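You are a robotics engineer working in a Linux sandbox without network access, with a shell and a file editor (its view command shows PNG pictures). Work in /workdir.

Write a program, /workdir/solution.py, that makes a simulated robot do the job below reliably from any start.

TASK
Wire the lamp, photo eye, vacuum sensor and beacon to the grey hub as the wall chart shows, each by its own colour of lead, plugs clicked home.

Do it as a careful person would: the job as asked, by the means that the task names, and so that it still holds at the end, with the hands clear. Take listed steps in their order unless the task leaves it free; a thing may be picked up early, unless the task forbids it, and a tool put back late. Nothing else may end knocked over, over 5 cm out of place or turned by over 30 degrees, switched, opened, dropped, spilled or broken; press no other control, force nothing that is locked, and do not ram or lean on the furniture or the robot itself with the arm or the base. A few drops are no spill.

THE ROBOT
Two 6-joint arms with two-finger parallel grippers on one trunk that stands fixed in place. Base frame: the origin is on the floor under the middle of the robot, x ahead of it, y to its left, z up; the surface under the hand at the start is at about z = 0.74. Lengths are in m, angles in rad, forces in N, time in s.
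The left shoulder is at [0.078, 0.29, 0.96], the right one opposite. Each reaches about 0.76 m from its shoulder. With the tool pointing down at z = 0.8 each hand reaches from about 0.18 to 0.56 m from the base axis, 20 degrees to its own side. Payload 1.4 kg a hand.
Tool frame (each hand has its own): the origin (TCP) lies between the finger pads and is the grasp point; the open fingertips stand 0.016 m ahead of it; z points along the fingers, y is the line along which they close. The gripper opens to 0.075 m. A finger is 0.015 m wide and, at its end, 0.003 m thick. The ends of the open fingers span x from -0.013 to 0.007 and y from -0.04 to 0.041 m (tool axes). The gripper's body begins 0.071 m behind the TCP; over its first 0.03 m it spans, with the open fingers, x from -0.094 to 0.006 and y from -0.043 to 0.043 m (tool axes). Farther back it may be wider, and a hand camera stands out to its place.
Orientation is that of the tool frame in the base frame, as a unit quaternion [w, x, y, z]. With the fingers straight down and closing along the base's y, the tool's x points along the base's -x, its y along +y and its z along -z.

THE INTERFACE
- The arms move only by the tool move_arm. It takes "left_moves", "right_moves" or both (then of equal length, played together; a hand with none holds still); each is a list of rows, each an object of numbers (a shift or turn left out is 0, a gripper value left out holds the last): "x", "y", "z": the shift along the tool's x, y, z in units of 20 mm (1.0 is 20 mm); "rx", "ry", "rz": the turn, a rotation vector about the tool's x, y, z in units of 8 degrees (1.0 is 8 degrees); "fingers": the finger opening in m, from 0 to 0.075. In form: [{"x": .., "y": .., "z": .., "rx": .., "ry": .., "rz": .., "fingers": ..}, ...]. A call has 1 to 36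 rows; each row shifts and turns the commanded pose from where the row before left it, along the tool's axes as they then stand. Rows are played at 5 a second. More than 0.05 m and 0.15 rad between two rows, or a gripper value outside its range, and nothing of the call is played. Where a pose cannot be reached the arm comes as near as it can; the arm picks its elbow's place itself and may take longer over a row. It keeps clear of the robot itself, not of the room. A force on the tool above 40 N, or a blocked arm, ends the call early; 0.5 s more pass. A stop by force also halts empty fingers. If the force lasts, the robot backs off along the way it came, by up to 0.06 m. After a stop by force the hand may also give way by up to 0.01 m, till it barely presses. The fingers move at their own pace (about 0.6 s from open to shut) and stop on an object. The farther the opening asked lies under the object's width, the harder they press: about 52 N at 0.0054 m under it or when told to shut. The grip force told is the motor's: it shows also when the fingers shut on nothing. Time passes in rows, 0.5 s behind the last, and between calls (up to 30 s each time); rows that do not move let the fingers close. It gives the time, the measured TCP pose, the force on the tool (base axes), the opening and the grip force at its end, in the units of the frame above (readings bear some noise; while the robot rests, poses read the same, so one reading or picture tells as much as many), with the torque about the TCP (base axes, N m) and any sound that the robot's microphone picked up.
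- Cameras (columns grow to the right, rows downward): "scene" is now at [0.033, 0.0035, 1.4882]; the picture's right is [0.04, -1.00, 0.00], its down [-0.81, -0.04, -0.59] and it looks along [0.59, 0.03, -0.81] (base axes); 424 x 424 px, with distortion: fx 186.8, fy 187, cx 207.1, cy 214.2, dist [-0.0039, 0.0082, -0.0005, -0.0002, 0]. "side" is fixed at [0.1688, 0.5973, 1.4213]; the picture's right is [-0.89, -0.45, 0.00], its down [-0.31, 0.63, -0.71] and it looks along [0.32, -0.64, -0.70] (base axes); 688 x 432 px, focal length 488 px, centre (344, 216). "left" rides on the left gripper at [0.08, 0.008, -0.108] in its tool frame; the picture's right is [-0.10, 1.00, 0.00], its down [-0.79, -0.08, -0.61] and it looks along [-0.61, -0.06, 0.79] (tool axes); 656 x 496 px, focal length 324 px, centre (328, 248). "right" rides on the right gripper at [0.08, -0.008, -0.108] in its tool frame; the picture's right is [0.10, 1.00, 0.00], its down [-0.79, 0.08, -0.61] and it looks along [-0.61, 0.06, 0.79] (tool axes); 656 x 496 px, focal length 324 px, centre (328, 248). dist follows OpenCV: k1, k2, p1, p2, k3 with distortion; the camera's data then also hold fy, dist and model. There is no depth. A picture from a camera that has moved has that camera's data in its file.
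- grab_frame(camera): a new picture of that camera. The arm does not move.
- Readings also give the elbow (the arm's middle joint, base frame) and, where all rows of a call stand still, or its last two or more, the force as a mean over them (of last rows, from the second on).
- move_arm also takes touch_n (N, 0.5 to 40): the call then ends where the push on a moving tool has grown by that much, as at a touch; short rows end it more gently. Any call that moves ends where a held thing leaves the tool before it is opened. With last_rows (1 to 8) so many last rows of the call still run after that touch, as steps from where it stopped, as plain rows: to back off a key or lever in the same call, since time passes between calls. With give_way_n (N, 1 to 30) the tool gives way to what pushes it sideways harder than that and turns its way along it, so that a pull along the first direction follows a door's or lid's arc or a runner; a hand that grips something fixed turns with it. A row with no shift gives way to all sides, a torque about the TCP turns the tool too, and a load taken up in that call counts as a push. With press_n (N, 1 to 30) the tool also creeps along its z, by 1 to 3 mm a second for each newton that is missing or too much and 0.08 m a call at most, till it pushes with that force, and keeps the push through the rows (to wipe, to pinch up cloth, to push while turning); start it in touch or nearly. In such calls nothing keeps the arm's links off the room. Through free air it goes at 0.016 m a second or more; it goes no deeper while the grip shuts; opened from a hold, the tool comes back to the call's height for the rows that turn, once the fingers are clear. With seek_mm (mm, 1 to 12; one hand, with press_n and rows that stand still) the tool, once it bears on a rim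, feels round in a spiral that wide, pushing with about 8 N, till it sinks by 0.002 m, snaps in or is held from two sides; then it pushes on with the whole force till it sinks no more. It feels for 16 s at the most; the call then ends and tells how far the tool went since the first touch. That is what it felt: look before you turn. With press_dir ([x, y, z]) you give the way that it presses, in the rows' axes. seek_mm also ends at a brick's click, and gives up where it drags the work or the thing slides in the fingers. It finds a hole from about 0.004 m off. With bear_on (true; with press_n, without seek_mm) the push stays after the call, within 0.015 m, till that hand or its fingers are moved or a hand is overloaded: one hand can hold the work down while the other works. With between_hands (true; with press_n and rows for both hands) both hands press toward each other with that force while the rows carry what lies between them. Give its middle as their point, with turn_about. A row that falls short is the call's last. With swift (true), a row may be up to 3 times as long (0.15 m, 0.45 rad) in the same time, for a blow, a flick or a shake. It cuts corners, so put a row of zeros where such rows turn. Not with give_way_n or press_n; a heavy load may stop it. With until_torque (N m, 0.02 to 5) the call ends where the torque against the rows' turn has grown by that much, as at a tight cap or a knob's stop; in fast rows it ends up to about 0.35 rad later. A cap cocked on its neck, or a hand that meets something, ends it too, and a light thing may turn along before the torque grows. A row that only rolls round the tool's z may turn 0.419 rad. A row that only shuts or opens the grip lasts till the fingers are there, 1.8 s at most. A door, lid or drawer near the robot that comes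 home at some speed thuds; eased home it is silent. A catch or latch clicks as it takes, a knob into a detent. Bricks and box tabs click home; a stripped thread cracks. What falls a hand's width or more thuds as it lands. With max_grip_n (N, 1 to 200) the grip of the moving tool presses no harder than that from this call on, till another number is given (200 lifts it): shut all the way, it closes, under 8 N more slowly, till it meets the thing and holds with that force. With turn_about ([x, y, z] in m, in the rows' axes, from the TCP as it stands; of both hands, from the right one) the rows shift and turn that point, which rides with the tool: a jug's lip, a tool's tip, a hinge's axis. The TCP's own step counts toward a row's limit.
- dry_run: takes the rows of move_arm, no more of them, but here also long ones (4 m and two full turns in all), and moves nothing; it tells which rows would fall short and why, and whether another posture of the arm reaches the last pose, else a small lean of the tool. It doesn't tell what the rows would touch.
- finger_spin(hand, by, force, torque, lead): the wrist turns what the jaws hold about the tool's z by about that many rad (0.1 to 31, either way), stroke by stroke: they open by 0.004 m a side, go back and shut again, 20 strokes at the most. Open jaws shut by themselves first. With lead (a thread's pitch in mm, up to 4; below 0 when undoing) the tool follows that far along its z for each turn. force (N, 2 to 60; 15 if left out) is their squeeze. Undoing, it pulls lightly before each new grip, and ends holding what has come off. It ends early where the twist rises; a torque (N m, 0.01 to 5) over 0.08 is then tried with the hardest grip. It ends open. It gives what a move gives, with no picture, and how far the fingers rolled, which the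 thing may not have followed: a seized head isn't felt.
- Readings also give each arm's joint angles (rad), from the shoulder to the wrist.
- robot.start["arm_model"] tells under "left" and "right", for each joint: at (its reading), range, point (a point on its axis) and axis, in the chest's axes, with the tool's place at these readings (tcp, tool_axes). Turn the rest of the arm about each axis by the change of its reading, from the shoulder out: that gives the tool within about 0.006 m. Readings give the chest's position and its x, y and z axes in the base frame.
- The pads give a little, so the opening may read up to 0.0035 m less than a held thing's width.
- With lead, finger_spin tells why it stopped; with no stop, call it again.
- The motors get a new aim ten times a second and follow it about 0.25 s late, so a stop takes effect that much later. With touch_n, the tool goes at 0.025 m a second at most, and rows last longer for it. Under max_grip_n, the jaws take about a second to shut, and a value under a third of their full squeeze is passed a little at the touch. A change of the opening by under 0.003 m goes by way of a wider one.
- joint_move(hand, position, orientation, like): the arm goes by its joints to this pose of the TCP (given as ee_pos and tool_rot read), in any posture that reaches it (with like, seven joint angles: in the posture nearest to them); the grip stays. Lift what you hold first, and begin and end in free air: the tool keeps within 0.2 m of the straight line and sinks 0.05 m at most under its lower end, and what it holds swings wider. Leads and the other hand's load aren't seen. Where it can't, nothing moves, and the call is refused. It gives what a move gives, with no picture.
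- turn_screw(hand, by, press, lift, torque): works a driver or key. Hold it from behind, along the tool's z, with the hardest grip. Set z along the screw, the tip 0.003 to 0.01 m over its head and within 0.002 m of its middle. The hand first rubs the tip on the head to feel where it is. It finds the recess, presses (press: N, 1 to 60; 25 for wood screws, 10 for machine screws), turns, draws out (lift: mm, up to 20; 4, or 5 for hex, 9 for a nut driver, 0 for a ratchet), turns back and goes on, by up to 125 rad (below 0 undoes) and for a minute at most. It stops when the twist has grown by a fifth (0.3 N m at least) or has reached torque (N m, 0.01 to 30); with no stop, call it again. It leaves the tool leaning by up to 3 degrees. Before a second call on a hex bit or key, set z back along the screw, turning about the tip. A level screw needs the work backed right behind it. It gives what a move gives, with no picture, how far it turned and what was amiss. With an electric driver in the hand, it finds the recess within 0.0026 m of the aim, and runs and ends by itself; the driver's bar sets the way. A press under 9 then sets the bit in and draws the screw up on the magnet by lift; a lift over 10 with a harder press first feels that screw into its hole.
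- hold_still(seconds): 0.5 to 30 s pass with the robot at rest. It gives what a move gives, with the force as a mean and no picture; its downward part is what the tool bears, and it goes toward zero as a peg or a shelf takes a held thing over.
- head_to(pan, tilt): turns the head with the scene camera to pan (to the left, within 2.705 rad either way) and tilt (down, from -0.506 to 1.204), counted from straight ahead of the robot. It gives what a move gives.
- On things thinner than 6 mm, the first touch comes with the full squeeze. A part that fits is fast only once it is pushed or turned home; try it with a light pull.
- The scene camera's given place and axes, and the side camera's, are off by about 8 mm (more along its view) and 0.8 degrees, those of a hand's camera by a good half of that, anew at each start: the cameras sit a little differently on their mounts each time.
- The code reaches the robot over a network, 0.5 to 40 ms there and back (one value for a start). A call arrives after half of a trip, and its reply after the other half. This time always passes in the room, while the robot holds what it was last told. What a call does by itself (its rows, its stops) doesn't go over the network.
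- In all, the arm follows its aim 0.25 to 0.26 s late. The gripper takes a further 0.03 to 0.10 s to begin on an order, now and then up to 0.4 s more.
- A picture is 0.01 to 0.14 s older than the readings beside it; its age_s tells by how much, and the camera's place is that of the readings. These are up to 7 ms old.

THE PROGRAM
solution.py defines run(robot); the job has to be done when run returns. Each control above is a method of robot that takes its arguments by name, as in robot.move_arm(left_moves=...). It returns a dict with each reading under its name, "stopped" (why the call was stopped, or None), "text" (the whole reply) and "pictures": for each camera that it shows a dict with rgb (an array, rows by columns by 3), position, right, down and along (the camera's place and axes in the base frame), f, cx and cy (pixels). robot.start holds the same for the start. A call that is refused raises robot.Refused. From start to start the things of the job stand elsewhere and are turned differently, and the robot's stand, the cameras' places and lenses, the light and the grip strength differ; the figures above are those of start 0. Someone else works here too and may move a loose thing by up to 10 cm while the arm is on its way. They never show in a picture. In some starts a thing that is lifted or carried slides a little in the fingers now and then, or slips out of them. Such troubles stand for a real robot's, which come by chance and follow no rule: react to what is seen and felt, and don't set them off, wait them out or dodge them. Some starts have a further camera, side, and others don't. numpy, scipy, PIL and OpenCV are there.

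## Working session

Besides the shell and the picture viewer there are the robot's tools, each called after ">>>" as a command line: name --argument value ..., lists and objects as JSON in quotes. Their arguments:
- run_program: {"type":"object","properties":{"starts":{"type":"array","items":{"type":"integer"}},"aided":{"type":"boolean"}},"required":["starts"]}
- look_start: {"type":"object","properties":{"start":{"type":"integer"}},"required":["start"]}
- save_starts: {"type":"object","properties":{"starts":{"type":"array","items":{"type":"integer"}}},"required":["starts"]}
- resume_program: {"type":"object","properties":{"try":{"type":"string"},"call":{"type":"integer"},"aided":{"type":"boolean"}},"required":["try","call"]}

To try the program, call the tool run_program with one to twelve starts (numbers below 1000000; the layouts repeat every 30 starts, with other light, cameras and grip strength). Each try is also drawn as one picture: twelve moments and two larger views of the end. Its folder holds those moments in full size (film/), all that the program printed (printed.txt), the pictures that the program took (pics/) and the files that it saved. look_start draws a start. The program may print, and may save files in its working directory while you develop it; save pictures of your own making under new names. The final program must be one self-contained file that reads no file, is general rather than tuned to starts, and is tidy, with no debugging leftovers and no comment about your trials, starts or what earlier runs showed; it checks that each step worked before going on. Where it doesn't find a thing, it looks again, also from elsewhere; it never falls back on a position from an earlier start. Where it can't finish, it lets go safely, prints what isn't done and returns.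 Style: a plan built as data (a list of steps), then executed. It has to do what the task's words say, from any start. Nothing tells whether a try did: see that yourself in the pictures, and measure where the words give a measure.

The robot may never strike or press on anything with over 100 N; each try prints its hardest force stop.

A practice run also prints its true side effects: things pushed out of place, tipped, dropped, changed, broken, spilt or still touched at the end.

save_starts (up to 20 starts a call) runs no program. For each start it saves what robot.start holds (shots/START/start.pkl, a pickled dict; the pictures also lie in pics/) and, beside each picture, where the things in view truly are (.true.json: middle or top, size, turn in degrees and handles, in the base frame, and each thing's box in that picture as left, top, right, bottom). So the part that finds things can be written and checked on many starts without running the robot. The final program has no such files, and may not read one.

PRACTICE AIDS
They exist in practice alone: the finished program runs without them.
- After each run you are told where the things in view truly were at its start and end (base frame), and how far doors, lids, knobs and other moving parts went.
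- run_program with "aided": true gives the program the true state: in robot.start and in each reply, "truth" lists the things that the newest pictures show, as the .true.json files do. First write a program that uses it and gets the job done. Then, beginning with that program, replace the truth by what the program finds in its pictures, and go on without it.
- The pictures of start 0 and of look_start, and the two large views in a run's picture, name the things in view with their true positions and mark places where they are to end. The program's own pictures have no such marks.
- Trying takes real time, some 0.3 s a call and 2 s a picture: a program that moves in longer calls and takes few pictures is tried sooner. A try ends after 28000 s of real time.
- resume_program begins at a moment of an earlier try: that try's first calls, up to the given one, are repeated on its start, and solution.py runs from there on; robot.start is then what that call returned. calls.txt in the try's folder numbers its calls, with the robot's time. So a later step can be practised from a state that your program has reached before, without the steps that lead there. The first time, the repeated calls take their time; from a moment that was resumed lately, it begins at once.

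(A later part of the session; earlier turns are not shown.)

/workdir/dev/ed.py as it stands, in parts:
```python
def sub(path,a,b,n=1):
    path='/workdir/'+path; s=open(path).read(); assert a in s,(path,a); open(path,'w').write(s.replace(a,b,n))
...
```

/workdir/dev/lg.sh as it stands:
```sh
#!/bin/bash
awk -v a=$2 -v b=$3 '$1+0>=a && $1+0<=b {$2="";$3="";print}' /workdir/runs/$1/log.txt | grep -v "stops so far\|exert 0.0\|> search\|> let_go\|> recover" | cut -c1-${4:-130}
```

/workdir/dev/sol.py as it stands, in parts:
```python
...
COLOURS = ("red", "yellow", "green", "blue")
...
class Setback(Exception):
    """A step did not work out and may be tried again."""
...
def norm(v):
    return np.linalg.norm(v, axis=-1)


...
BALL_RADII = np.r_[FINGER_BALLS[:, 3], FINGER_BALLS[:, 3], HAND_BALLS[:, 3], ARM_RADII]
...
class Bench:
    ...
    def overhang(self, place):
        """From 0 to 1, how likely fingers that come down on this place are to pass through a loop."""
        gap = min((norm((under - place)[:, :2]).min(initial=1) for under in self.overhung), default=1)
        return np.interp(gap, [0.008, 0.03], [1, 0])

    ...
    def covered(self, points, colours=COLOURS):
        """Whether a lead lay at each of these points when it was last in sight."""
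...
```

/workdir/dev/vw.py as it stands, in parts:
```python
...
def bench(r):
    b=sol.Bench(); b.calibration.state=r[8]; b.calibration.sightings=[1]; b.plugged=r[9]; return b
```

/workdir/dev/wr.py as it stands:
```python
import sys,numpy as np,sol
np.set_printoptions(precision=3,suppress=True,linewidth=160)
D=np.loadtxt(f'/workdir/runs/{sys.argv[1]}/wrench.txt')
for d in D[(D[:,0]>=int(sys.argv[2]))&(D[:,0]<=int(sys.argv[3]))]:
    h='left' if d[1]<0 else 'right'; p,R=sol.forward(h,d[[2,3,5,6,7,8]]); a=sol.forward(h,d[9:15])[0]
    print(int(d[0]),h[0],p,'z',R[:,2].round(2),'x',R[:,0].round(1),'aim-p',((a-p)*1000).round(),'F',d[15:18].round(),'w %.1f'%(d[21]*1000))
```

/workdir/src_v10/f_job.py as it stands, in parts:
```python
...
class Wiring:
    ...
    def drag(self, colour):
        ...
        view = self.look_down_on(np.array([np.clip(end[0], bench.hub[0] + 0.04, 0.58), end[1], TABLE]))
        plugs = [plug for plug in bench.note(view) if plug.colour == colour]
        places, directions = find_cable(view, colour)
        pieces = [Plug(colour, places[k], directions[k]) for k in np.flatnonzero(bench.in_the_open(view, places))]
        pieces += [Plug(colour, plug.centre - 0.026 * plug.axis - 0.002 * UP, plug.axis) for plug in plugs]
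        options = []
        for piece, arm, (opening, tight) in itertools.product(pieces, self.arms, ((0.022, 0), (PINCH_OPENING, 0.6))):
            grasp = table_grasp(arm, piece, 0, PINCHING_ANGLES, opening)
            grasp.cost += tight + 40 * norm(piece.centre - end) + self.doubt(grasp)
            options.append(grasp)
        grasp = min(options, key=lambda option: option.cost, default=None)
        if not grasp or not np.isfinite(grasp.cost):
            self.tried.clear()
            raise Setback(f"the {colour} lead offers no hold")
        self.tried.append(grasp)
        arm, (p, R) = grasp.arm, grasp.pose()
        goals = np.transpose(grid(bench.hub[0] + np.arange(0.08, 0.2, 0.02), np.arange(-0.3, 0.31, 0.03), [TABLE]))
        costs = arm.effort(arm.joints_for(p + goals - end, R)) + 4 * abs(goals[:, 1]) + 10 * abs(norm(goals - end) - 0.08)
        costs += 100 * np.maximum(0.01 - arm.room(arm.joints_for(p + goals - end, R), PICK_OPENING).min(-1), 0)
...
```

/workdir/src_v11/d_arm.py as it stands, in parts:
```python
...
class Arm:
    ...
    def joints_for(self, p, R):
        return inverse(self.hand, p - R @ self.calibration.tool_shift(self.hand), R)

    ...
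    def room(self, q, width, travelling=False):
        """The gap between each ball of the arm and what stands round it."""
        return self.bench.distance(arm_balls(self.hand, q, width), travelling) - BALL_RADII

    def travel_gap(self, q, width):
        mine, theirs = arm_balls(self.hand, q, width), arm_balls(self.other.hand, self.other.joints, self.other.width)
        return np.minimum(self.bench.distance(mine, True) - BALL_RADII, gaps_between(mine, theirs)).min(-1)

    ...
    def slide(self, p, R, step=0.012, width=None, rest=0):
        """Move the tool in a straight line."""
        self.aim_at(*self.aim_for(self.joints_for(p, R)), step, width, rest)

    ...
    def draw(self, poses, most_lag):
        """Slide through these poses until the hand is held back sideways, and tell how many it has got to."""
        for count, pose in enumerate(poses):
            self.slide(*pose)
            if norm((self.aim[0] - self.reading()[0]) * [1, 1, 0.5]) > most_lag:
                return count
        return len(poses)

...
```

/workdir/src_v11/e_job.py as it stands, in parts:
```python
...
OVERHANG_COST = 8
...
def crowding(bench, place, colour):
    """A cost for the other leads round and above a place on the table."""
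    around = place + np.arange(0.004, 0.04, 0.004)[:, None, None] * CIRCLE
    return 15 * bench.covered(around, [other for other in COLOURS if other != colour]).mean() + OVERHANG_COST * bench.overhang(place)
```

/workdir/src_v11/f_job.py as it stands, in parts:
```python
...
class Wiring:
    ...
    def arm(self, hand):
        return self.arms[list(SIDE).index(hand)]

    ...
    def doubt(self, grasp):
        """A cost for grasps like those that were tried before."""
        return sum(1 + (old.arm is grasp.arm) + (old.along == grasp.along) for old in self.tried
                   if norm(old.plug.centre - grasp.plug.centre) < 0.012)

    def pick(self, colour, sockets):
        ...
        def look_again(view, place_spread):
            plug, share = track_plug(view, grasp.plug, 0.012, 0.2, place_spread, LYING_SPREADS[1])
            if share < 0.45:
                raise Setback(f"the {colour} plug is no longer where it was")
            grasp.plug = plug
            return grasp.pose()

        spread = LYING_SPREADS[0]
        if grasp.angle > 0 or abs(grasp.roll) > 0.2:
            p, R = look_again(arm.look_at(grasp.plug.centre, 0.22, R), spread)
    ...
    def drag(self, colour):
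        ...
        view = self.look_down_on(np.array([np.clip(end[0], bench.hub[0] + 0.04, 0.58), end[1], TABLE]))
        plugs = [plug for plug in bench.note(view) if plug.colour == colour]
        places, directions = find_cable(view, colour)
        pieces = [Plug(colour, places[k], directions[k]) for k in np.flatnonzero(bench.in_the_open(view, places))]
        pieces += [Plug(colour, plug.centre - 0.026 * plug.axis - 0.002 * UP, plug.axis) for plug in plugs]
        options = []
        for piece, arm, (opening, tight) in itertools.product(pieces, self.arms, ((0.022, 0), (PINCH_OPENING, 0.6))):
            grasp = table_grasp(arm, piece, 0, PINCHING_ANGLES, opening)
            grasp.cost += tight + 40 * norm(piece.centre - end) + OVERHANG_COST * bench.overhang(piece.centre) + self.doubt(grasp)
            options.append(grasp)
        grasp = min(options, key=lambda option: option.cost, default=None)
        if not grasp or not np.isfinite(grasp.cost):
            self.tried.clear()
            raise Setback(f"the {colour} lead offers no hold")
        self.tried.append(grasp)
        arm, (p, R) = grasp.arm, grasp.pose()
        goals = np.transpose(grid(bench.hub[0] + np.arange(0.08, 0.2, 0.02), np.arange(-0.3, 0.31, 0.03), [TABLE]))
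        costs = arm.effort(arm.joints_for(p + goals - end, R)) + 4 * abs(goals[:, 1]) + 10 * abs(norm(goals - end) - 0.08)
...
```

View /tmp/m.png

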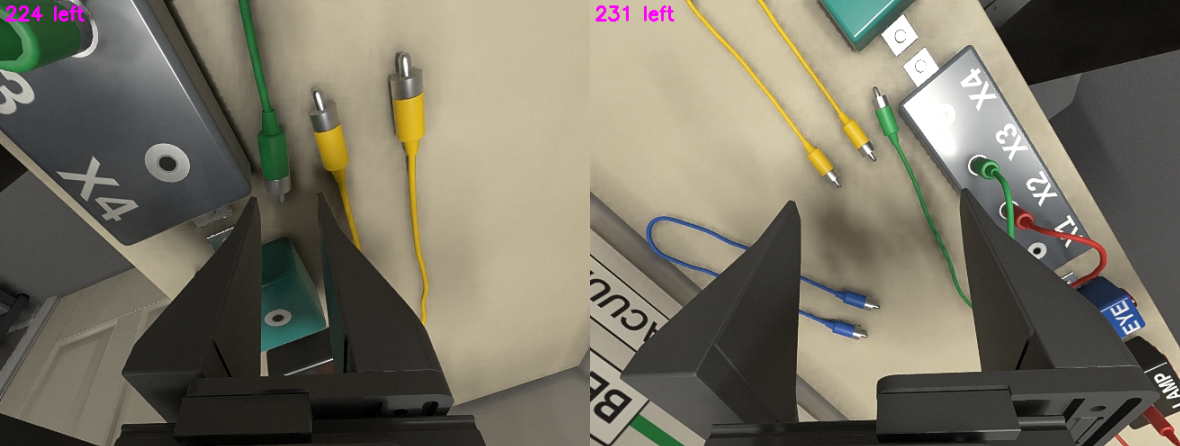

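```bash
cd /workdir/dev; cat ed.py; cat > e.py <<'E'
from ed import *
sub('src/d_arm.py','''    def travel_gap(self, q, width):''','''    def fits(self, p, R):
        """Whether the camera, the wrist and the forearm are in the clear with the tool at this pose."""
        return self.room(self.joints_for(p, R), self.width)[BALL_RADII > 0.025].min() > 0.002

    def travel_gap(self, q, width):''')
sub('src/d_arm.py','''        """Slide through these poses until the hand is held back sideways, and tell how many it has got to."""
        for count, pose in enumerate(poses):
            self.slide(*pose)
''','''        """Slide through these poses while there is room and nothing holds the hand back; tell how many it has got to."""
        for count, pose in enumerate(poses):
            if not self.fits(*pose):
                return count
            self.slide(*pose)
''')
sub('src/f_job.py','''            grasp.plug = plug
            return grasp.pose()
''','''            grasp.plug = plug
            if not arm.fits(*grasp.pose()):
                raise Setback(f"the {arm.hand} arm has no room at the {colour} plug")
            return grasp.pose()
''')
sub('src/f_job.py','''            grasp.cost += tight + 40 * norm(piece.centre - end) + OVERHANG_COST * bench.overhang(piece.centre) + self.doubt(grasp)
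''','''            grasp.cost += tight + 40 * norm(piece.centre - end) + self.doubt(grasp)
            grasp.cost += OVERHANG_COST * bench.overhang(piece.centre)
''')
sub('src/e_job.py','''    return 15 * bench.covered(around, [other for other in COLOURS if other != colour]).mean() + OVERHANG_COST * bench.overhang(place)''',
'''    others = [other for other in COLOURS if other != colour]
    return 15 * bench.covered(around, others).mean() + OVERHANG_COST * bench.overhang(place)''')
E
python3 e.py; cd ..; dev/batch.sh; python3 dev/names.py; cd dev; python3 smoke.py 2>&1 | tail -5; cd ..; awk 'length>128{print FILENAME":"FNR": "length}' src/*.py
```

```text
def sub(path,a,b,n=1):
    path='/workdir/'+path; s=open(path).read(); assert a in s,(path,a); open(path,'w').write(s.replace(a,b,n))
def between(path,a,b,new):
    path='/workdir/'+path; s=open(path).read(); i=s.index(a); j=s.index(b,i) if b else len(s); open(path,'w').write(s[:i]+new+s[j:])
2019 lines; longest 130
2019 lines; longest 130
 4 red    p0 x 0.269 0l>lamp   a -1  97>  69 c 70 | 1r>X2     a -1 151> 270 c256 S 201| apex  -4 z  -2 near  -7 gap  51 n116 the plug has turned in the fingers; [6]
src/c_world.py:179: 129
src/e_job.py:186: 130
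src/e_job.py:203: 129
src/f_job.py:490: 129
src/f_job.py:504: 129
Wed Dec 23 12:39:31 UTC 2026
```

```bash
cd /workdir; cat dev/smoke.py | head -30; cat dev/batch.sh dev/build.sh; cat dev/sm.py; tail -5 solution.py
```

```text
import sol
PH,AN=sol.Wiring.push_home,sol.Arm.anchor
from twin import *
import twin
Arm.anchor=AN; n=[0]
_r=Fake.reply
def reply(s): r=_r(s); r.update({h+'_joint angles':[0]*7 for h in SIDE}); return r
Fake.reply=reply; Fake.joint_move=lambda s,**k:s.reply()
def ph(j,a,r):
    PH(j,a,r); n[0]+=1
    return n[0]%3==0 and twin.push_home(j,a,r)
Wiring.push_home=ph
print(sim(4,'red',0).text,n)
#!/bin/bash
cd /workdir; cat > /tmp/saved.py <<EOT
LAUNCH=$(date +%s)
_run2=run
def run(robot):
    L('clock',round(time.time()-LAUNCH))
    if not 3300<time.time()-LAUNCH<40000: _run2(robot)
EOT
dev/build.sh dev/hook.py /tmp/saved.py; python3 dev/names.py; date
#!/bin/bash
cd /workdir; cat src/[a-y]_*.py > dev/sol.py
if [ "$1" = final ]; then cp dev/sol.py solution.py; elif [ -n "$1" ]; then cat dev/sol.py "$@" > solution.py; fi
import sys,glob,re
# compact story of each run
AB={'pick':'P','pass_over':'H','seat':'S','put_down':'DOWN','drag':'DRAG','inspect':'I','press_again':'REPRESS','comb':'COMB','unhook':'UNHOOK','swing_away':'SWING','tidy':'T','twist':'tw','hang_out':'HANG'}
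for d in sorted(sum((glob.glob('/workdir/runs/'+a) for a in sys.argv[1:]),[])):
    out=[];n=0
    for l in open(d+'/log.txt'):
        m=re.match(r'\s*(\d+)\s+(\d+)\s+(\d+)\s+(.*)',l)
        if not m and l.startswith(' '): continue
        if not m:
            t=l.strip().replace('; trying again','').replace('the ','');t=t.split('setback: ')[-1]
            out.append('!%s:[%s]'%(n,t[:44])); continue
        n,ts,tr,r=m.groups(); w=r.split()
        if w[0]=='>':
            if w[1]=='connect': out.append('\n  %s %s:'%(n,w[2]))
            elif w[1] in AB: out.append(AB[w[1]]+(w[2][0]+w[3][:3] if w[1]=='seat' else ''))
        elif w[0]=='grasp': out[-1]+=w[1][0]+w[9]+('' if w[5]=='17.5' else '/s'+w[5])
        elif w[0]=='exert' and w[1].startswith('-11'): out[-1]+='.'
        elif w[0]=='TEXT':
            if 'snap' in r: out[-1]+='*'
            x=[t for t in eval(r[5:]) if t!='heard: snap' and not t.startswith('stops so far')]
            if x: out.append('<%s %s>'%(n,re.sub(' hand out of reach.*',' OOR',x[0])[:50]))
        elif w[0]=='END': out.append('\n  END %s calls %ss real %ss missing %s'%(n,ts,tr,r[4:r.index('{')]))
    print(d.split('/')[-1],'\n'.join(x[:520] for x in ' '.join(out).split('\n')))
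LAUNCH=1798029555
_run2=run
def run(robot):
    L('clock',round(time.time()-LAUNCH))
    if not 3300<time.time()-LAUNCH<40000: _run2(robot)
```

>>> run_program --starts '[302,303,305,308,310,312,314,317,319,324,326,328]'

```text
start 302: the program ran to its end; ended at 856 s after 613 calls; force stops 0; side effects: none; picture: runs/051_start302/film.png
truly, at the start (base frame, m): yellow lead middle [0.433, -0.162, 0.742]; yellow plug middle [0.47, -0.036, 0.747], turned -23.0 degrees; yellow plug middle [0.43, -0.025, 0.747], turned -71.0 degrees; red lead middle [0.461, 0.236, 0.742]; red plug middle [0.48, 0.102, 0.747], turned 159.0 degrees; red plug middle [0.438, 0.103, 0.747], turned 16.0 degrees; green lead middle [0.626, 0.279, 0.742]; green plug middle [0.574, 0.155, 0.747], turned 141.0 degrees; green plug middle [0.538, 0.177, 0.747], turned -9.0 degrees; blue lead middle [0.591, -0.095, 0.742]; blue plug middle [0.627, 0.036, 0.747], turned -19.0 degrees; blue plug middle [0.585, 0.041, 0.747], turned -175.0 degrees
truly, at the end (base frame, m): yellow lead middle [0.388, 0.251, 0.812]; yellow plug middle [0.375, 0.145, 0.789], turned -89.0 degrees; yellow plug middle [0.375, 0.255, 0.796], turned 105.0 degrees; red lead middle [0.411, 0.254, 0.796]; red plug middle [0.375, 0.37, 0.796], turned -117.0 degrees; red plug middle [0.375, 0.095, 0.788], turned -148.0 degrees; green lead middle [0.404, -0.081, 0.786]; green plug middle [0.375, 0.045, 0.788], turned -34.0 degrees; green plug middle [0.375, -0.238, 0.786], turned 174.0 degrees; blue lead middle [0.298, -0.082, 0.804]; blue plug middle [0.375, -0.12, 0.792], turned -2.0 degrees; blue plug middle [0.375, -0.005, 0.788], turned 7.0 degrees

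start 303: the program ran to its end; ended at 975 s after 712 calls; force stops 0; side effects: none; picture: runs/051_start303/film.png
truly, at the start (base frame, m): yellow lead middle [0.354, -0.082, 0.744]; yellow plug middle [0.372, 0.052, 0.747], turned 177.0 degrees; yellow plug middle [0.332, 0.051, 0.747], turned 178.0 degrees; red lead middle [0.324, 0.323, 0.742]; red plug middle [0.358, 0.2, 0.747], turned -169.0 degrees; red plug middle [0.319, 0.185, 0.747], turned 30.0 degrees; green lead middle [0.511, 0.26, 0.742]; green plug middle [0.507, 0.125, 0.747], turned 162.0 degrees; green plug middle [0.466, 0.132, 0.747], turned 12.0 degrees; blue lead middle [0.373, -0.087, 0.744]; blue plug middle [0.451, 0.013, 0.747], turned -18.0 degrees; blue plug middle [0.42, 0.049, 0.747], turned -30.0 degrees
truly, at the end (base frame, m): yellow lead middle [0.34, 0.181, 0.806]; yellow plug middle [0.275, 0.255, 0.796], turned 17.0 degrees; yellow plug middle [0.275, 0.145, 0.788], turned 44.0 degrees; red lead middle [0.284, 0.231, 0.797]; red plug middle [0.274, 0.095, 0.789], turned 118.0 degrees; red plug middle [0.275, 0.37, 0.796], turned -93.0 degrees; green lead middle [0.283, -0.107, 0.796]; green plug middle [0.275, -0.238, 0.786], turned 115.0 degrees; green plug middle [0.274, 0.044, 0.789], turned -99.0 degrees; blue lead middle [0.326, -0.103, 0.803]; blue plug middle [0.275, -0.006, 0.789], turned -61.0 degrees; blue plug middle [0.275, -0.12, 0.792], turned 73.0 degrees

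start 305: the program ran to its end; ended at 710 s after 516 calls; force stops 0; side effects: none; picture: runs/051_start305/film.png
truly, at the start (base frame, m): yellow lead middle [0.367, -0.25, 0.742]; yellow plug middle [0.378, -0.116, 0.747], turned -12.0 degrees; yellow plug middle [0.336, -0.119, 0.747], turned -98.0 degrees; red lead middle [0.415, 0.19, 0.742]; red plug middle [0.383, 0.058, 0.747], turned 124.0 degrees; red plug middle [0.344, 0.075, 0.747], turned 7.0 degrees; green lead middle [0.505, 0.237, 0.742]; green plug middle [0.476, 0.105, 0.747], turned 151.0 degrees; green plug middle [0.437, 0.12, 0.747], turned 0.0 degrees; blue lead middle [0.457, -0.161, 0.742]; blue plug middle [0.428, -0.029, 0.747], turned 9.0 degrees; blue plug middle [0.389, -0.044, 0.747], turned -148.0 degrees
truly, at the end (base frame, m): yellow lead middle [0.342, 0.061, 0.851]; yellow plug middle [0.275, 0.155, 0.797], turned 55.0 degrees; yellow plug middle [0.275, 0.045, 0.788], turned 105.0 degrees; red lead middle [0.295, 0.139, 0.803]; red plug middle [0.274, -0.005, 0.789], turned 89.0 degrees; red plug middle [0.275, 0.27, 0.796], turned -111.0 degrees; green lead middle [0.287, -0.205, 0.801]; green plug middle [0.275, -0.338, 0.786], turned 141.0 degrees; green plug middle [0.276, -0.055, 0.789], turned -110.0 degrees; blue lead middle [0.33, -0.203, 0.806]; blue plug middle [0.275, -0.22, 0.792], turned 113.0 degrees; blue plug middle [0.274, -0.105, 0.789], turned 119.0 degrees; spare suction cup middle [0.334, 0.785, 1.058], turned 0.0 degrees; spare suction cup middle [0.266, 0.785, 1.058], turned 0.0 degrees

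start 308: the program ran to its end; ended at 819 s after 586 calls; force stops 0; side effects: none; picture: runs/051_start308/film.png
truly, at the start (base frame, m): yellow lead middle [0.414, -0.279, 0.742]; yellow plug middle [0.43, -0.145, 0.747], turned -14.0 degrees; yellow plug middle [0.388, -0.147, 0.747], turned -100.0 degrees; red lead middle [0.452, 0.164, 0.742]; red plug middle [0.43, 0.03, 0.747], turned 129.0 degrees; red plug middle [0.39, 0.044, 0.747], turned 11.0 degrees; green lead middle [0.515, 0.113, 0.742]; green plug middle [0.534, -0.02, 0.747], turned 172.0 degrees; green plug middle [0.493, -0.02, 0.747], turned 21.0 degrees; blue lead middle [0.513, -0.234, 0.742]; blue plug middle [0.54, -0.101, 0.747], turned -15.0 degrees; blue plug middle [0.498, -0.099, 0.747], turned -172.0 degrees
truly, at the end (base frame, m): yellow lead middle [0.277, 0.1, 0.802]; yellow plug middle [0.325, 0.155, 0.796], turned 25.0 degrees; yellow plug middle [0.325, 0.045, 0.788], turned 107.0 degrees; red lead middle [0.344, 0.139, 0.804]; red plug middle [0.324, -0.005, 0.789], turned 89.0 degrees; red plug middle [0.325, 0.27, 0.796], turned -106.0 degrees; green lead middle [0.332, -0.211, 0.788]; green plug middle [0.324, -0.338, 0.786], turned 151.0 degrees; green plug middle [0.326, -0.055, 0.789], turned -103.0 degrees; blue lead middle [0.384, -0.198, 0.806]; blue plug middle [0.324, -0.105, 0.788], turned -9.0 degrees; blue plug middle [0.325, -0.22, 0.792], turned 103.0 degrees

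start 310: the program ran to its end; ended at 880 s after 607 calls; force stops 0; side effects: none; picture: runs/051_start310/film.png
truly, at the start (base frame, m): yellow lead middle [0.517, -0.151, 0.742]; yellow plug middle [0.524, -0.016, 0.747], turned -163.0 degrees; yellow plug middle [0.483, -0.021, 0.747], turned -59.0 degrees; red lead middle [0.533, 0.307, 0.742]; red plug middle [0.524, 0.173, 0.747], turned 147.0 degrees; red plug middle [0.483, 0.182, 0.747], turned 5.0 degrees; green lead middle [0.68, 0.367, 0.742]; green plug middle [0.635, 0.24, 0.747], turned 144.0 degrees; green plug middle [0.598, 0.26, 0.747], turned -6.0 degrees; blue lead middle [0.59, -0.046, 0.742]; blue plug middle [0.66, 0.07, 0.747], turned -39.0 degrees; blue plug middle [0.621, 0.086, 0.747], turned 168.0 degrees
truly, at the end (base frame, m): yellow lead middle [0.344, 0.25, 0.837]; yellow plug middle [0.425, 0.305, 0.796], turned -66.0 degrees; yellow plug middle [0.425, 0.195, 0.788], turned -62.0 degrees; red lead middle [0.468, 0.298, 0.797]; red plug middle [0.425, 0.42, 0.796], turned -138.0 degrees; red plug middle [0.425, 0.145, 0.788], turned 170.0 degrees; green lead middle [0.384, -0.045, 0.789]; green plug middle [0.425, 0.095, 0.788], turned -124.0 degrees; green plug middle [0.425, -0.188, 0.786], turned 25.0 degrees; blue lead middle [0.375, -0.003, 0.802]; blue plug middle [0.425, -0.07, 0.793], turned -162.0 degrees; blue plug middle [0.425, 0.045, 0.788], turned -90.0 degrees

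start 312: the program ran to its end; ended at 992 s after 692 calls; force stops 0; side effects: none; picture: runs/051_start312/film.png
truly, at the start (base frame, m): yellow lead middle [0.341, -0.115, 0.742]; yellow plug middle [0.383, 0.01, 0.747], turned -23.0 degrees; yellow plug middle [0.343, 0.021, 0.747], turned -73.0 degrees; red lead middle [0.382, 0.263, 0.744]; red plug middle [0.368, 0.127, 0.747], turned 173.0 degrees; red plug middle [0.333, 0.14, 0.747], turned 165.0 degrees; green lead middle [0.431, 0.202, 0.742]; green plug middle [0.511, 0.093, 0.747], turned -165.0 degrees; green plug middle [0.473, 0.074, 0.747], turned 44.0 degrees; blue lead middle [0.46, -0.207, 0.742]; blue plug middle [0.473, -0.072, 0.747], turned -9.0 degrees; blue plug middle [0.431, -0.075, 0.747], turned -166.0 degrees
truly, at the end (base frame, m): yellow lead middle [0.344, 0.186, 0.808]; yellow plug middle [0.275, 0.255, 0.796], turned 121.0 degrees; yellow plug middle [0.275, 0.145, 0.788], turned 107.0 degrees; red lead middle [0.272, 0.229, 0.825]; red plug middle [0.275, 0.095, 0.788], turned -170.0 degrees; red plug middle [0.275, 0.37, 0.796], turned -106.0 degrees; green lead middle [0.307, -0.094, 0.792]; green plug middle [0.275, -0.237, 0.786], turned 152.0 degrees; green plug middle [0.277, 0.046, 0.793], turned -114.0 degrees; blue lead middle [0.338, -0.102, 0.803]; blue plug middle [0.275, -0.005, 0.788], turned 53.0 degrees; blue plug middle [0.275, -0.12, 0.792], turned 108.0 degrees

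start 314: the program ran to its end; ended at 698 s after 510 calls; force stops 0; side effects: none; picture: runs/051_start314/film.png
truly, at the start (base frame, m): yellow lead middle [0.453, -0.188, 0.742]; yellow plug middle [0.489, -0.058, 0.747], turned -23.0 degrees; yellow plug middle [0.448, -0.053, 0.747], turned -109.0 degrees; red lead middle [0.467, 0.212, 0.742]; red plug middle [0.47, 0.077, 0.747], turned 139.0 degrees; red plug middle [0.429, 0.082, 0.747], turned 22.0 degrees; green lead middle [0.536, 0.308, 0.742]; green plug middle [0.572, 0.178, 0.747], turned 179.0 degrees; green plug middle [0.53, 0.173, 0.747], turned 28.0 degrees; blue lead middle [0.566, -0.128, 0.742]; blue plug middle [0.577, 0.007, 0.747], turned -9.0 degrees; blue plug middle [0.535, 0.004, 0.747], turned -165.0 degrees
truly, at the end (base frame, m): yellow lead middle [0.294, 0.2, 0.842]; yellow plug middle [0.374, 0.255, 0.796], turned -97.0 degrees; yellow plug middle [0.375, 0.145, 0.788], turned -51.0 degrees; red lead middle [0.408, 0.258, 0.794]; red plug middle [0.375, 0.37, 0.796], turned -84.0 degrees; red plug middle [0.375, 0.095, 0.788], turned -169.0 degrees; green lead middle [0.334, -0.103, 0.839]; green plug middle [0.375, -0.238, 0.786], turned 91.0 degrees; green plug middle [0.375, 0.045, 0.788], turned 20.0 degrees; blue lead middle [0.347, -0.113, 0.812]; blue plug middle [0.375, -0.12, 0.792], turned -19.0 degrees; blue plug middle [0.374, -0.005, 0.788], turned 164.0 degrees

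start 317: the program ran to its end; ended at 807 s after 612 calls; force stops 1, the hardest at 40 N; side effects: none; picture: runs/051_start317/film.png
truly, at the start (base frame, m): yellow lead middle [0.291, -0.187, 0.742]; yellow plug middle [0.341, -0.064, 0.747], turned -27.0 degrees; yellow plug middle [0.301, -0.05, 0.747], turned -76.0 degrees; red lead middle [0.317, 0.305, 0.742]; red plug middle [0.343, 0.172, 0.747], turned 23.0 degrees; red plug middle [0.3, 0.173, 0.747], turned 28.0 degrees; green lead middle [0.345, 0.178, 0.743]; green plug middle [0.33, 0.039, 0.747], turned -10.0 degrees; green plug middle [0.293, 0.059, 0.747], turned -9.0 degrees; blue lead middle [0.444, -0.15, 0.742]; blue plug middle [0.453, -0.015, 0.747], turned -8.0 degrees; blue plug middle [0.411, -0.019, 0.747], turned -164.0 degrees
truly, at the end (base frame, m): yellow lead middle [0.294, 0.191, 0.796]; yellow plug middle [0.225, 0.255, 0.797], turned 28.0 degrees; yellow plug middle [0.224, 0.145, 0.788], turned 108.0 degrees; red lead middle [0.239, 0.236, 0.807]; red plug middle [0.225, 0.095, 0.788], turned 113.0 degrees; red plug middle [0.225, 0.37, 0.796], turned -90.0 degrees; green lead middle [0.234, -0.101, 0.807]; green plug middle [0.224, -0.238, 0.787], turned 152.0 degrees; green plug middle [0.224, 0.046, 0.789], turned -79.0 degrees; blue lead middle [0.283, -0.099, 0.806]; blue plug middle [0.225, -0.004, 0.788], turned -12.0 degrees; blue plug middle [0.225, -0.12, 0.792], turned 96.0 degrees

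start 319: the program ran to its end; ended at 772 s after 563 calls; force stops 0; side effects: none; picture: runs/051_start319/film.png
truly, at the start (base frame, m): yellow lead middle [0.432, -0.217, 0.742]; yellow plug middle [0.482, -0.098, 0.747], turned -36.0 degrees; yellow plug middle [0.444, -0.08, 0.747], turned -74.0 degrees; red lead middle [0.465, 0.226, 0.744]; red plug middle [0.481, 0.09, 0.748], turned -115.0 degrees; red plug middle [0.433, 0.096, 0.747], turned 176.0 degrees; green lead middle [0.469, 0.11, 0.742]; green plug middle [0.551, 0.003, 0.747], turned 150.0 degrees; green plug middle [0.514, -0.017, 0.747], turned 58.0 degrees; blue lead middle [0.61, -0.21, 0.742]; blue plug middle [0.599, -0.075, 0.747], turned 1.0 degrees; blue plug middle [0.558, -0.085, 0.747], turned -156.0 degrees
truly, at the end (base frame, m): yellow lead middle [0.297, 0.099, 0.864]; yellow plug middle [0.374, 0.155, 0.797], turned -38.0 degrees; yellow plug middle [0.375, 0.045, 0.788], turned -4.0 degrees; red lead middle [0.393, 0.133, 0.809]; red plug middle [0.375, 0.27, 0.796], turned 63.0 degrees; red plug middle [0.375, -0.005, 0.788], turned -169.0 degrees; green lead middle [0.339, -0.204, 0.854]; green plug middle [0.375, -0.338, 0.786], turned 122.0 degrees; green plug middle [0.375, -0.055, 0.788], turned 36.0 degrees; blue lead middle [0.452, -0.178, 0.825]; blue plug middle [0.375, -0.22, 0.792], turned 88.0 degrees; blue plug middle [0.375, -0.105, 0.788], turned 164.0 degrees; spare suction cup middle [0.366, 0.785, 1.058], turned 0.0 degrees; spare suction cup middle [0.434, 0.785, 1.058], turned 0.0 degrees

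start 324: the program ran to its end; ended at 1291 s after 861 calls; force stops 0; side effects: none; picture: runs/051_start324/film.png
truly, at the start (base frame, m): yellow lead middle [0.435, -0.109, 0.742]; yellow plug middle [0.48, 0.014, 0.747], turned -28.0 degrees; yellow plug middle [0.441, 0.028, 0.747], turned -71.0 degrees; red lead middle [0.437, 0.248, 0.742]; red plug middle [0.476, 0.122, 0.747], turned -176.0 degrees; red plug middle [0.436, 0.111, 0.747], turned 22.0 degrees; green lead middle [0.592, 0.324, 0.742]; green plug middle [0.612, 0.19, 0.747], turned 172.0 degrees; green plug middle [0.57, 0.191, 0.747], turned 22.0 degrees; blue lead middle [0.605, -0.063, 0.742]; blue plug middle [0.594, 0.071, 0.747], turned 1.0 degrees; blue plug middle [0.553, 0.062, 0.747], turned -156.0 degrees
truly, at the end (base frame, m): yellow lead middle [0.358, 0.308, 0.808]; yellow plug middle [0.375, 0.305, 0.796], turned -148.0 degrees; yellow plug middle [0.375, 0.195, 0.788], turned 5.0 degrees; red lead middle [0.399, 0.308, 0.794]; red plug middle [0.375, 0.42, 0.796], turned -83.0 degrees; red plug middle [0.375, 0.145, 0.788], turned -171.0 degrees; green lead middle [0.35, -0.026, 0.8]; green plug middle [0.375, -0.188, 0.786], turned -138.0 degrees; green plug middle [0.375, 0.095, 0.788], turned -118.0 degrees; blue lead middle [0.405, -0.056, 0.804]; blue plug middle [0.375, 0.045, 0.788], turned -37.0 degrees; blue plug middle [0.375, -0.07, 0.792], turned -118.0 degrees

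start 326: the program ran to its end; ended at 802 s after 602 calls; force stops 0; side effects: none; picture: runs/051_start326/film.png
truly, at the start (base frame, m): yellow lead middle [0.353, -0.25, 0.742]; yellow plug middle [0.37, -0.116, 0.747], turned -38.0 degrees; yellow plug middle [0.328, -0.118, 0.747], turned -74.0 degrees; red lead middle [0.372, 0.112, 0.742]; red plug middle [0.376, -0.023, 0.747], turned 152.0 degrees; red plug middle [0.334, -0.017, 0.747], turned 10.0 degrees; green lead middle [0.537, 0.095, 0.742]; green plug middle [0.512, -0.039, 0.747], turned 153.0 degrees; green plug middle [0.475, -0.022, 0.747], turned -15.0 degrees; blue lead middle [0.419, -0.31, 0.742]; blue plug middle [0.469, -0.184, 0.747], turned -22.0 degrees; blue plug middle [0.428, -0.175, 0.747], turned 177.0 degrees
truly, at the end (base frame, m): yellow lead middle [0.275, 0.125, 0.82]; yellow plug middle [0.275, 0.045, 0.788], turned 108.0 degrees; yellow plug middle [0.275, 0.155, 0.796], turned 155.0 degrees; red lead middle [0.313, 0.147, 0.797]; red plug middle [0.275, -0.005, 0.788], turned 56.0 degrees; red plug middle [0.275, 0.27, 0.796], turned -107.0 degrees; green lead middle [0.295, -0.198, 0.8]; green plug middle [0.274, -0.338, 0.787], turned 71.0 degrees; green plug middle [0.275, -0.055, 0.788], turned -107.0 degrees; blue lead middle [0.34, -0.199, 0.805]; blue plug middle [0.274, -0.105, 0.789], turned 77.0 degrees; blue plug middle [0.275, -0.22, 0.792], turned 108.0 degrees

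start 328: the program ran to its end; ended at 760 s after 563 calls; force stops 0; side effects: none; picture: runs/051_start328/film.png
truly, at the start (base frame, m): yellow lead middle [0.498, -0.274, 0.742]; yellow plug middle [0.537, -0.144, 0.747], turned -25.0 degrees; yellow plug middle [0.495, -0.139, 0.747], turned -110.0 degrees; red lead middle [0.5, 0.125, 0.742]; red plug middle [0.535, -0.005, 0.747], turned 166.0 degrees; red plug middle [0.493, -0.01, 0.747], turned 24.0 degrees; green lead middle [0.591, 0.262, 0.742]; green plug middle [0.596, 0.128, 0.747], turned 166.0 degrees; green plug middle [0.554, 0.133, 0.747], turned 16.0 degrees; blue lead middle [0.669, -0.132, 0.742]; blue plug middle [0.618, -0.007, 0.747], turned 18.0 degrees; blue plug middle [0.582, -0.029, 0.747], turned -138.0 degrees
truly, at the end (base frame, m): yellow lead middle [0.35, 0.09, 0.867]; yellow plug middle [0.425, 0.155, 0.796], turned -90.0 degrees; yellow plug middle [0.425, 0.045, 0.788], turned 0.0 degrees; red lead middle [0.374, 0.139, 0.814]; red plug middle [0.425, 0.27, 0.796], turned 27.0 degrees; red plug middle [0.425, -0.005, 0.788], turned -131.0 degrees; green lead middle [0.379, -0.2, 0.835]; green plug middle [0.425, -0.338, 0.786], turned 75.0 degrees; green plug middle [0.425, -0.055, 0.788], turned 43.0 degrees; blue lead middle [0.368, -0.191, 0.784]; blue plug middle [0.425, -0.22, 0.792], turned 23.0 degrees; blue plug middle [0.424, -0.105, 0.788], turned 5.0 degrees
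```

```bash
cd /workdir; cp -r src src_v12; python3 dev/sm.py '051_*'
```

```text
051_start302 
  67 red: Pr111 H SlX2.* Pr111 H Sllam.* 
  165 green: Pl-105 H SrX3.* Pr90/s3.0 DOWN Pr90/s3.0 DOWN Pl-90 H Srbea.* 
  314 yellow: P DRAGr-90/s0.0 Pr-90 H SlX1.* P DRAGl-70/s0.0 Pl-90/s-6.0 DOWN P DRAGl90/s0.0 Pr111 H Sleye.* 
  517 blue: Pl-105 H SrX4.* Pl-105 H Srvac.* T I 
  END 613 calls 856s real 937s missing [] 
051_start303 
  69 red: Pr111 H Sllam.* Pr111 !125:[fingers have come down on something] Pl-105/s14.5 H SrX2.* 
  179 green: Pr111 H SlX3...* P DRAGl110/s0.0 Pl-70/s3.0 DOWN Pl-105 H Srbea.* 
  339 yellow: Pr-90 H SlX1.* tw Pl-90/s-6.0 DOWN Pl-90/s3.0 !424:[yellow plug is no longer where it was] Pl-90/s-6.0 DOWN Pl-90/s3.0 !450:[yellow plug is no longer where it was] Pl-70/s-6.0 !457:[left arm has no room at yellow plug] Pl-55/s3.0 DOWN Pr-90 H Sleye...* 
  544 blue: P DRAGl90/s0.0 !549:[fingers have come down on something] P DRAGl70/s0.0 Pl-90 H Srvac.* Pl-105 H SrX4.* T I 
  END 712 calls 975s real 1007s missing [] 
051_start305 
  67 red: Pr111 H Sllam.* Pr111 H SlX2.* 
  167 green: Pr111 H SlX3.* Pl-90/s-6.0 DOWN Pl-90 H Srbea.* 
  277 yellow: Pl111 H SrX1.* Pr-90/s-6.0 DOWN Pr-105 H Sleye.* tw 
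  396 blue: Pl111 H Srvac.* Pl111 H SrX4..* T I 
  END 516 calls 710s real 794s missing [] 
051_start308 
  71 red: Pr111 H Sllam.* Pr111 H SlX2.* 
  168 green: Pr111 H SlX3.* Pr-55/s-6.0 DOWN Pr-70/s3.0 DOWN Pl-90 H Srbea.* 
  305 yellow: Pl111 H SrX1.* Pr90/s-6.0 DOWN Pr111 !384:[fingers have come down on something] P DRAGr-90/s0.0 Pr-105 H Sleye.* tw 
  466 blue: Pl111 H Srvac.* Pl111 H SrX4.* T I 
  END 586 calls 820s real 816s missing [] 
051_start310 
  61 red: Pl90/s-6.0 DOWN Pr111 H SlX2.* Pl90/s-6.0 DOWN Pr111 H Sllam.* 
  197 green: Pl-105 H Srbea.* Pl-105 H SrX3..* 
  304 yellow: Pr-90 H SlX1.* Pl-70/s3.0 DOWN Pr-105 H Sleye.* 
  418 blue: Pl-105 H SrX4.* Pl-55/s3.0 Slvac...... !547:[plug does not click home in vacuum] DOWN Pr-120 H Slvac.* T I 
  END 607 calls 880s real 1018s missing [] 
051_start312 
  67 red: Pr111 H Sllam.* Pr111 H SlX2.* 
  173 green: Pr-105 H SlX3.* P DRAGl110/s0.0 Pl-70/s3.0 DOWN Pl-90 H Srbea.* 
  308 yellow: Pl-105 H SrX1.* Pl-70/s3.0 DOWN Pl-90/s3.0 DOWN P !396:[yellow plug is no longer where it was] Pr-90 !403:[right hand is held back] Pl-55/s-6.0 DOWN Pr90/s3.0 DOWN Pr111 H Sleye.* 
  497 blue: Pl111 H Srvac.* P DRAGr90/s0.0 Pl111 H !602:[left hand is held back] H !606:[left hand is held back] H !609:[left hand is held back] DOWN Pl111 H SrX4.* T I 
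  END 692 calls 992s real 1024s missing [] 
051_start314 
  63 red: Pr111 H SlX2.* Pr-105 H Sllam.* 
  162 green: Pl-105 H SrX3.* Pl-70/s-6.0 DOWN Pl-90 H Srbea.* 
  286 yellow: Pr-90 H SlX1.* Pr-70/s-6.0 DOWN Pr-90 H Sleye.* 
  399 blue: Pl111 H SrX4.* Pl-90 H Srvac.* T I 
  END 510 calls 698s real 715s missing [] 
051_start317 
  76 green: Pr111 H SlX3.* Pl-70/s-6.0 DOWN Pl-90/s-6.0 DOWN Pl-90 H Srbea.* 
  217 red: Pr111 H Sllam.* Pl-55/s-6.0 <294 stopped in row 3 (left hand): the force on the too> !294:[stopped in row 3 (left hand): force on tool ] P DRAGl110/s0.0 Pr111 H SlX2.* 
  374 yellow: Pr-105 H SlX1.* tw Pr-90 H Sleye.* tw 
  477 blue: Pl111 H Srvac.* Pl111 H SrX4.* tw T I 
  END 612 calls 807s real 812s missing [] 
051_start319 
  65 red: Pr111 H SlX2.* Pl-90/s3.0 DOWN Pr-90 H Sllam.* 
  184 green: Pr-105 H SlX3.* Pl-55/s3.0 DOWN Pl-105 H Srbea.* 
  301 yellow: Pl-105 H SrX1.* Pr-70/s-6.0 DOWN Pr-105 H Sleye..* 
  423 blue: Pl125 H !467:[right fingers did not close on plug alone] H SrX4.* Pl-105 H Srvac.* T I 
  END 563 calls 772s real 877s missing [] 
051_start324 
  65 red: Pr111 H SlX2.* Pl60/s-6.0 Sllam..* 
  158 green: Pl-105 H SrX3...... !262:[plug does not click home in X3] DOWN Pr-90 H SlX3.* Pl-70/s3.0 DOWN Pl-90 H Srbea.* 
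  378 yellow: Pl90/s-6.0 DOWN Pr111 !407:[yellow plug is no longer where it was] Pl90/s-6.0 DOWN Pr111 H SlX1...* Pr90/s-6.0 DOWN Pr-105 H Sleye.* 
  560 blue: Pl111 H SrX4...... !647:[plug does not click home in X4] DOWN Pr-90 H SlX4...... !744:[plug does not click home in X4] DOWN Pr-105 !756:[blue plug is no longer where it was] Pl-105 H SrX4.* Pl111 H Srvac.* T I 
  END 861 calls 1291s real 1405s missing [] 
051_start326 
  65 red: Pr111 H Sllam.* Pl-55/s-6.0 SlX2.* 
  149 green: Pr111 H SlX3.* Pl-55/s-6.0 DOWN Pl-70/s3.0 DOWN Pl-105 H Srbea.* 
  297 yellow: Pl111 H SrX1.* P DRAGr-90/s0.0 Pr111 H Sleye....* tw 
  452 blue: Pl111 H Srvac.* P DRAGr-90/s0.0 Pl111 H SrX4.* T I 
  END 602 calls 802s real 788s missing [] 
051_start328 
  70 red: Pr111 H SlX2.* Pr-105 H Sllam.* 
  175 green: Pl-105 H SrX3.* Pl-55/s3.0 DOWN Pl-90 H Srbea.* 
  294 yellow: Pr-105 H SlX1.* Pr-70/s-6.0 DOWN Pr-90/s14.5 H Sleye.* 
  422 blue: Pl125 H SrX4.* P DRAGl110/s0.0 Pl-105 H Srvac.* T I 
  END 563 calls 760s real 730s missing [] 
```

View /workdir/runs/051_start312/film.png

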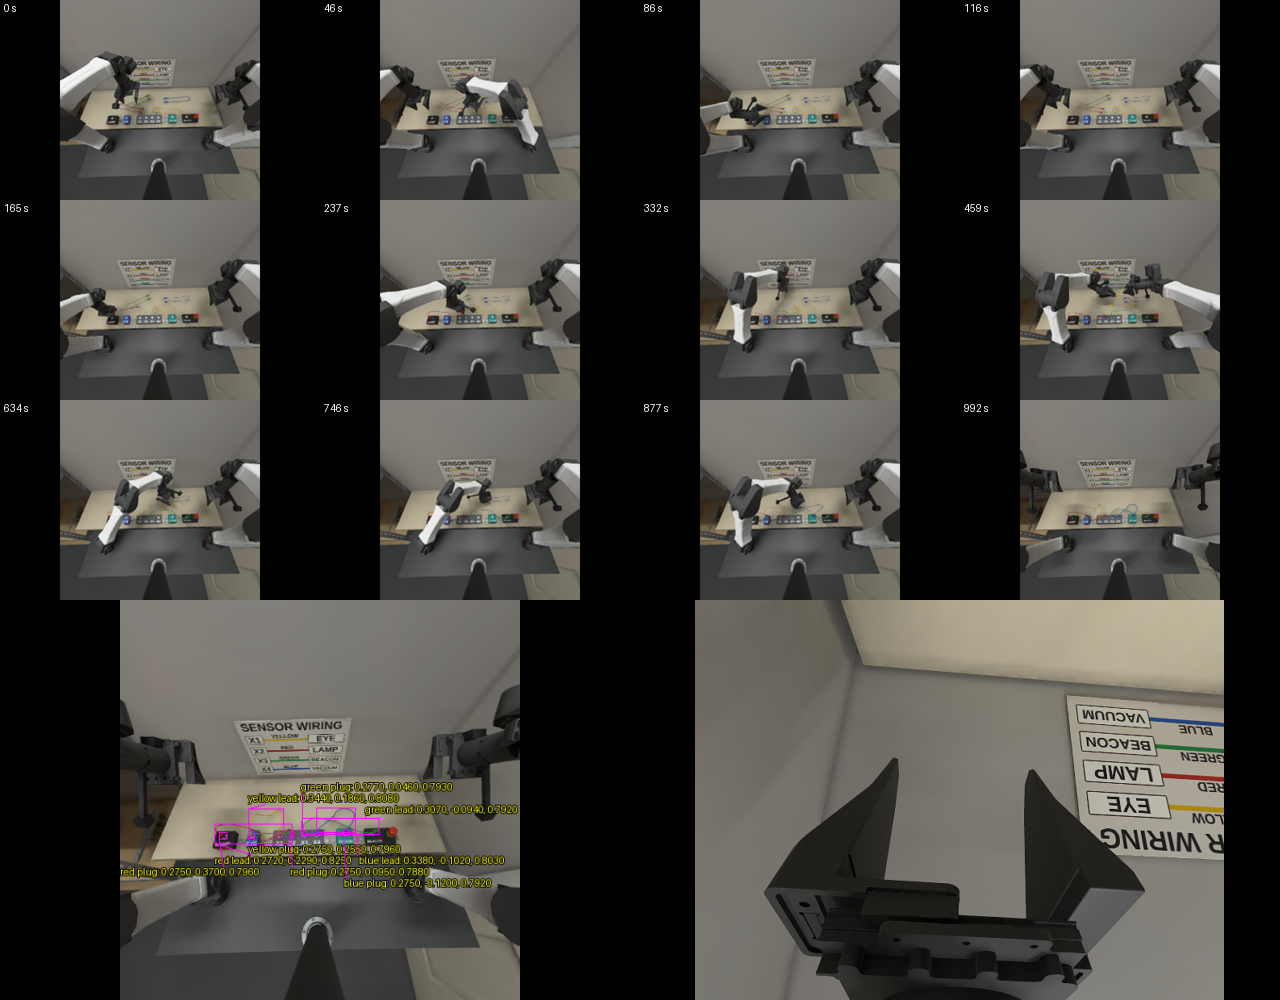

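```bash
cd /workdir; dev/lg.sh 051_start312 205 226 150; dev/lg.sh 051_start312 545 692 120 | grep -v "fit share\|ring\|anchor" | head -70; cd dev; python3 wr.py 051_start312 596 612
```

```text
207   > seat left X3 .
211   fit share 0.69 moved [0.7 1.7 0. ]
211   fit share 0.68 moved [0.2 0.6 1.1] SLID
211   held left a 0.6 s -2.0 off -1.6 w 12.9
213   fit share 0.69 moved [0.8 2.1 1. ]
213   fit share 0.80 moved [ 0.1 -0.2 -0.6] SLID
213   held left a 1.4 s -1.0 off -2.0 w 12.9
221   exert -11.0 F [-0.5 -0.6 8.8] pin [0.8 1.3 5.1] tilt 0.2
222   TEXT ['heard: snap']
222   exert -20.0 F [-0.2 -0.9 16.9] pin [0.2 1.7 0.1] tilt 0.2
226   > pick green {'beacon': 5}
548   exert -11.0 F [0.2 0.1 8. ] pin [-0. 0.3 4.1] tilt 0.1
549   TEXT ['heard: snap']
549   exert -20.0 F [ 0.4 1.7 15.8] pin [-0.5 -0.2 -1.5] tilt 0.2
553   > pick blue {'X4': 5}
556   seen
558   seen
560   seen
562   seen
564   seen
566   seen
568   seen b [ 0.311 -0.003 0.748] yaw 102 oh 1.0
568   > drag blue
570   seen
570   grasp right cost 6.1 s 0.0 open 22 a 90 roll 0 [ 0.334 -0.149 0.744] oh 0.0
576   grip right w 0.0 F [-0.7 -0.1 0.8] at [ 0.333 -0.149 0.755] z [-0. -0. -1.]
581   draw [ 0.3 -0.8 -2.4] right 5 of 5 at [ 0.417 -0.145 0.857] x [-0.17 0.99 0. ] F [-3.7 -0.6 -0.5]
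585   > pick blue {'X4': 5}
587   seen b [ 0.325 -0.016 0.747] yaw 100 oh 0.7
590   grasp left cost 6.8 s 17.5 open 27 a 111 roll 16 [ 0.325 -0.016 0.749] oh 0.7
600   grip left w 12.9 F [-0.9 0.9 3.6] at [0.326 0.006 0.759] z [-0.19 -0.4 -0.9 ]
602   held left a 112.2 s 17.4 off 3.2 w 12.9
602   > pass_over left [ 0.531 0.359 1.703 0.649 0.954 -0.901] -0.004 0.000 [-1. 0. 0.]
605   > pass_over left [ 0.531 0.337 1.612 0.762 0.954 -0.901] -0.004 0.000 [-1. 0. 0.]
608   > pass_over left [ 0.659 0.658 1.24 0.906 0.903 -1.056] -0.004 0.000 [-0.966 0.259 0. ]
611   > put_down left {'X4': 5}
617   > pick blue {'X4': 5}
619   seen b [ 0.375 -0.001 0.746] yaw 89 oh 0.5
621   grasp left cost 4.5 s 17.5 open 27 a 111 roll 0 [0.377 0.001 0.746] oh 0.4
633   grip left w 13.2 F [-1.6 1.4 2.6] at [0.373 0.024 0.755] z [-0.02 -0.36 -0.93]
635   held left a 113.1 s 19.3 off -1.0 w 13.2
635   > pass_over left [ 0.526 0.354 1.737 0.612 0.939 -0.899] -0.002 0.000 [-1. 0. 0.]
637   held left a 113.1 s 19.3 off -1.0 w 12.9
648   grip right w 12.9 F [-0.8 -0.6 -0. ] at [ 0.393 -0.014 0.919] z [-0.04 0.95 -0.32]
651   > seat right X4 .
655   held right a -0.1 s -3.1 off -0.6 w 12.9
657   held right a 0.0 s -2.9 off -0.7 w 12.9
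662   exert -11.0 F [0. 0.1 7.9] pin [0.3 0.6 3.9] tilt 0.3
663   TEXT ['heard: snap']
663   exert -20.0 F [ 0.4 0.5 16.3] pin [-0.3 0.2 -1.9] tilt 0.3
667   > tidy
683   on robot
683   > inspect
692   END [] {'lamp': 'red', 'X2': 'red', 'X3': 'green', 'beacon': 'green', 'X1': 'yellow', 'eye': 'yellow', 'vacuum': '
692   cal [-0.4 -0.4 0.1 -0.2 -0.6 -2.5] [0.09 0.01 0.86 0.75 0.96] [-0.3 0.2 -0.3] [ 0.22 -0.2 0.02] hub [0.2746 0.0737
692   cal [-0. -0.3 0.3 -0.8 -1.1 2.9] [ 0.08 -0.01 0.66 0.84 0.65] [-0. 0.2 -1.2] [-0.26 -0.32 0.02] hub [0.2746 0.0737
692   [[ -0.9 -0.5 -0.2 -0.1 0.1 0.3 0.7 1.1]
596 l [0.322 0.003 0.764] z [-0.19 -0.4  -0.9 ] x [-0.3  0.9 -0.3] aim-p [-1.  0. -4.] F [-1.  0.  1.] w 27.4
597 l [0.322 0.004 0.763] z [-0.19 -0.4  -0.9 ] x [-0.3  0.9 -0.3] aim-p [ 1. -1. -3.] F [-2.  1.  1.] w 27.4
598 l [0.323 0.004 0.763] z [-0.19 -0.4  -0.9 ] x [-0.3  0.9 -0.3] aim-p [ 2. -0. -6.] F [0. 1. 2.] w 27.4
599 l [0.323 0.004 0.762] z [-0.19 -0.39 -0.9 ] x [-0.3  0.9 -0.3] aim-p [ 3. -1. -9.] F [-0.  2.  5.] w 27.4
600 l [0.324 0.004 0.762] z [-0.19 -0.4  -0.9 ] x [-0.3  0.9 -0.3] aim-p [ 2. -0. -9.] F [-1.  1.  4.] w 12.9
601 l [0.322 0.015 0.831] z [-0.2  -0.38 -0.9 ] x [-0.3  0.9 -0.3] aim-p [ 6. -1.  7.] F [-1. -1. -1.] w 12.9
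603 l [0.362 0.034 0.902] z [-0.11 -0.61 -0.79] x [-0.1  0.8 -0.6] aim-p [ 31. -12.  25.] F [-2. -1. -4.] w 12.9
604 l [0.331 0.013 0.843] z [-0.19 -0.41 -0.9 ] x [-0.3  0.9 -0.3] aim-p [-3.  1. -5.] F [1. 0. 1.] w 12.9
605 l [0.328 0.016 0.862] z [-0.2  -0.39 -0.9 ] x [-0.3  0.9 -0.3] aim-p [ 3. -4. 11.] F [ 0.  1. -1.] w 12.9
607 l [0.351 0.038 0.916] z [-0.15 -0.57 -0.81] x [-0.2  0.8 -0.5] aim-p [ 41. -16.  41.] F [-4. -1. -8.] w 12.9
608 l [0.327 0.017 0.865] z [-0.21 -0.39 -0.9 ] x [-0.3  0.9 -0.3] aim-p [ 1. -1. -3.] F [-2.  1. -1.] w 12.9
610 l [ 0.357 -0.02   0.894] z [-0.3  -0.49 -0.82] x [ 0.   0.9 -0.5] aim-p [ 41. -39.  35.] F [-9.  7. -7.] w 12.9
611 l [0.327 0.017 0.864] z [-0.21 -0.39 -0.89] x [-0.3  0.9 -0.3] aim-p [-0. -1.  2.] F [ 2. -1. -1.] w 12.9
```

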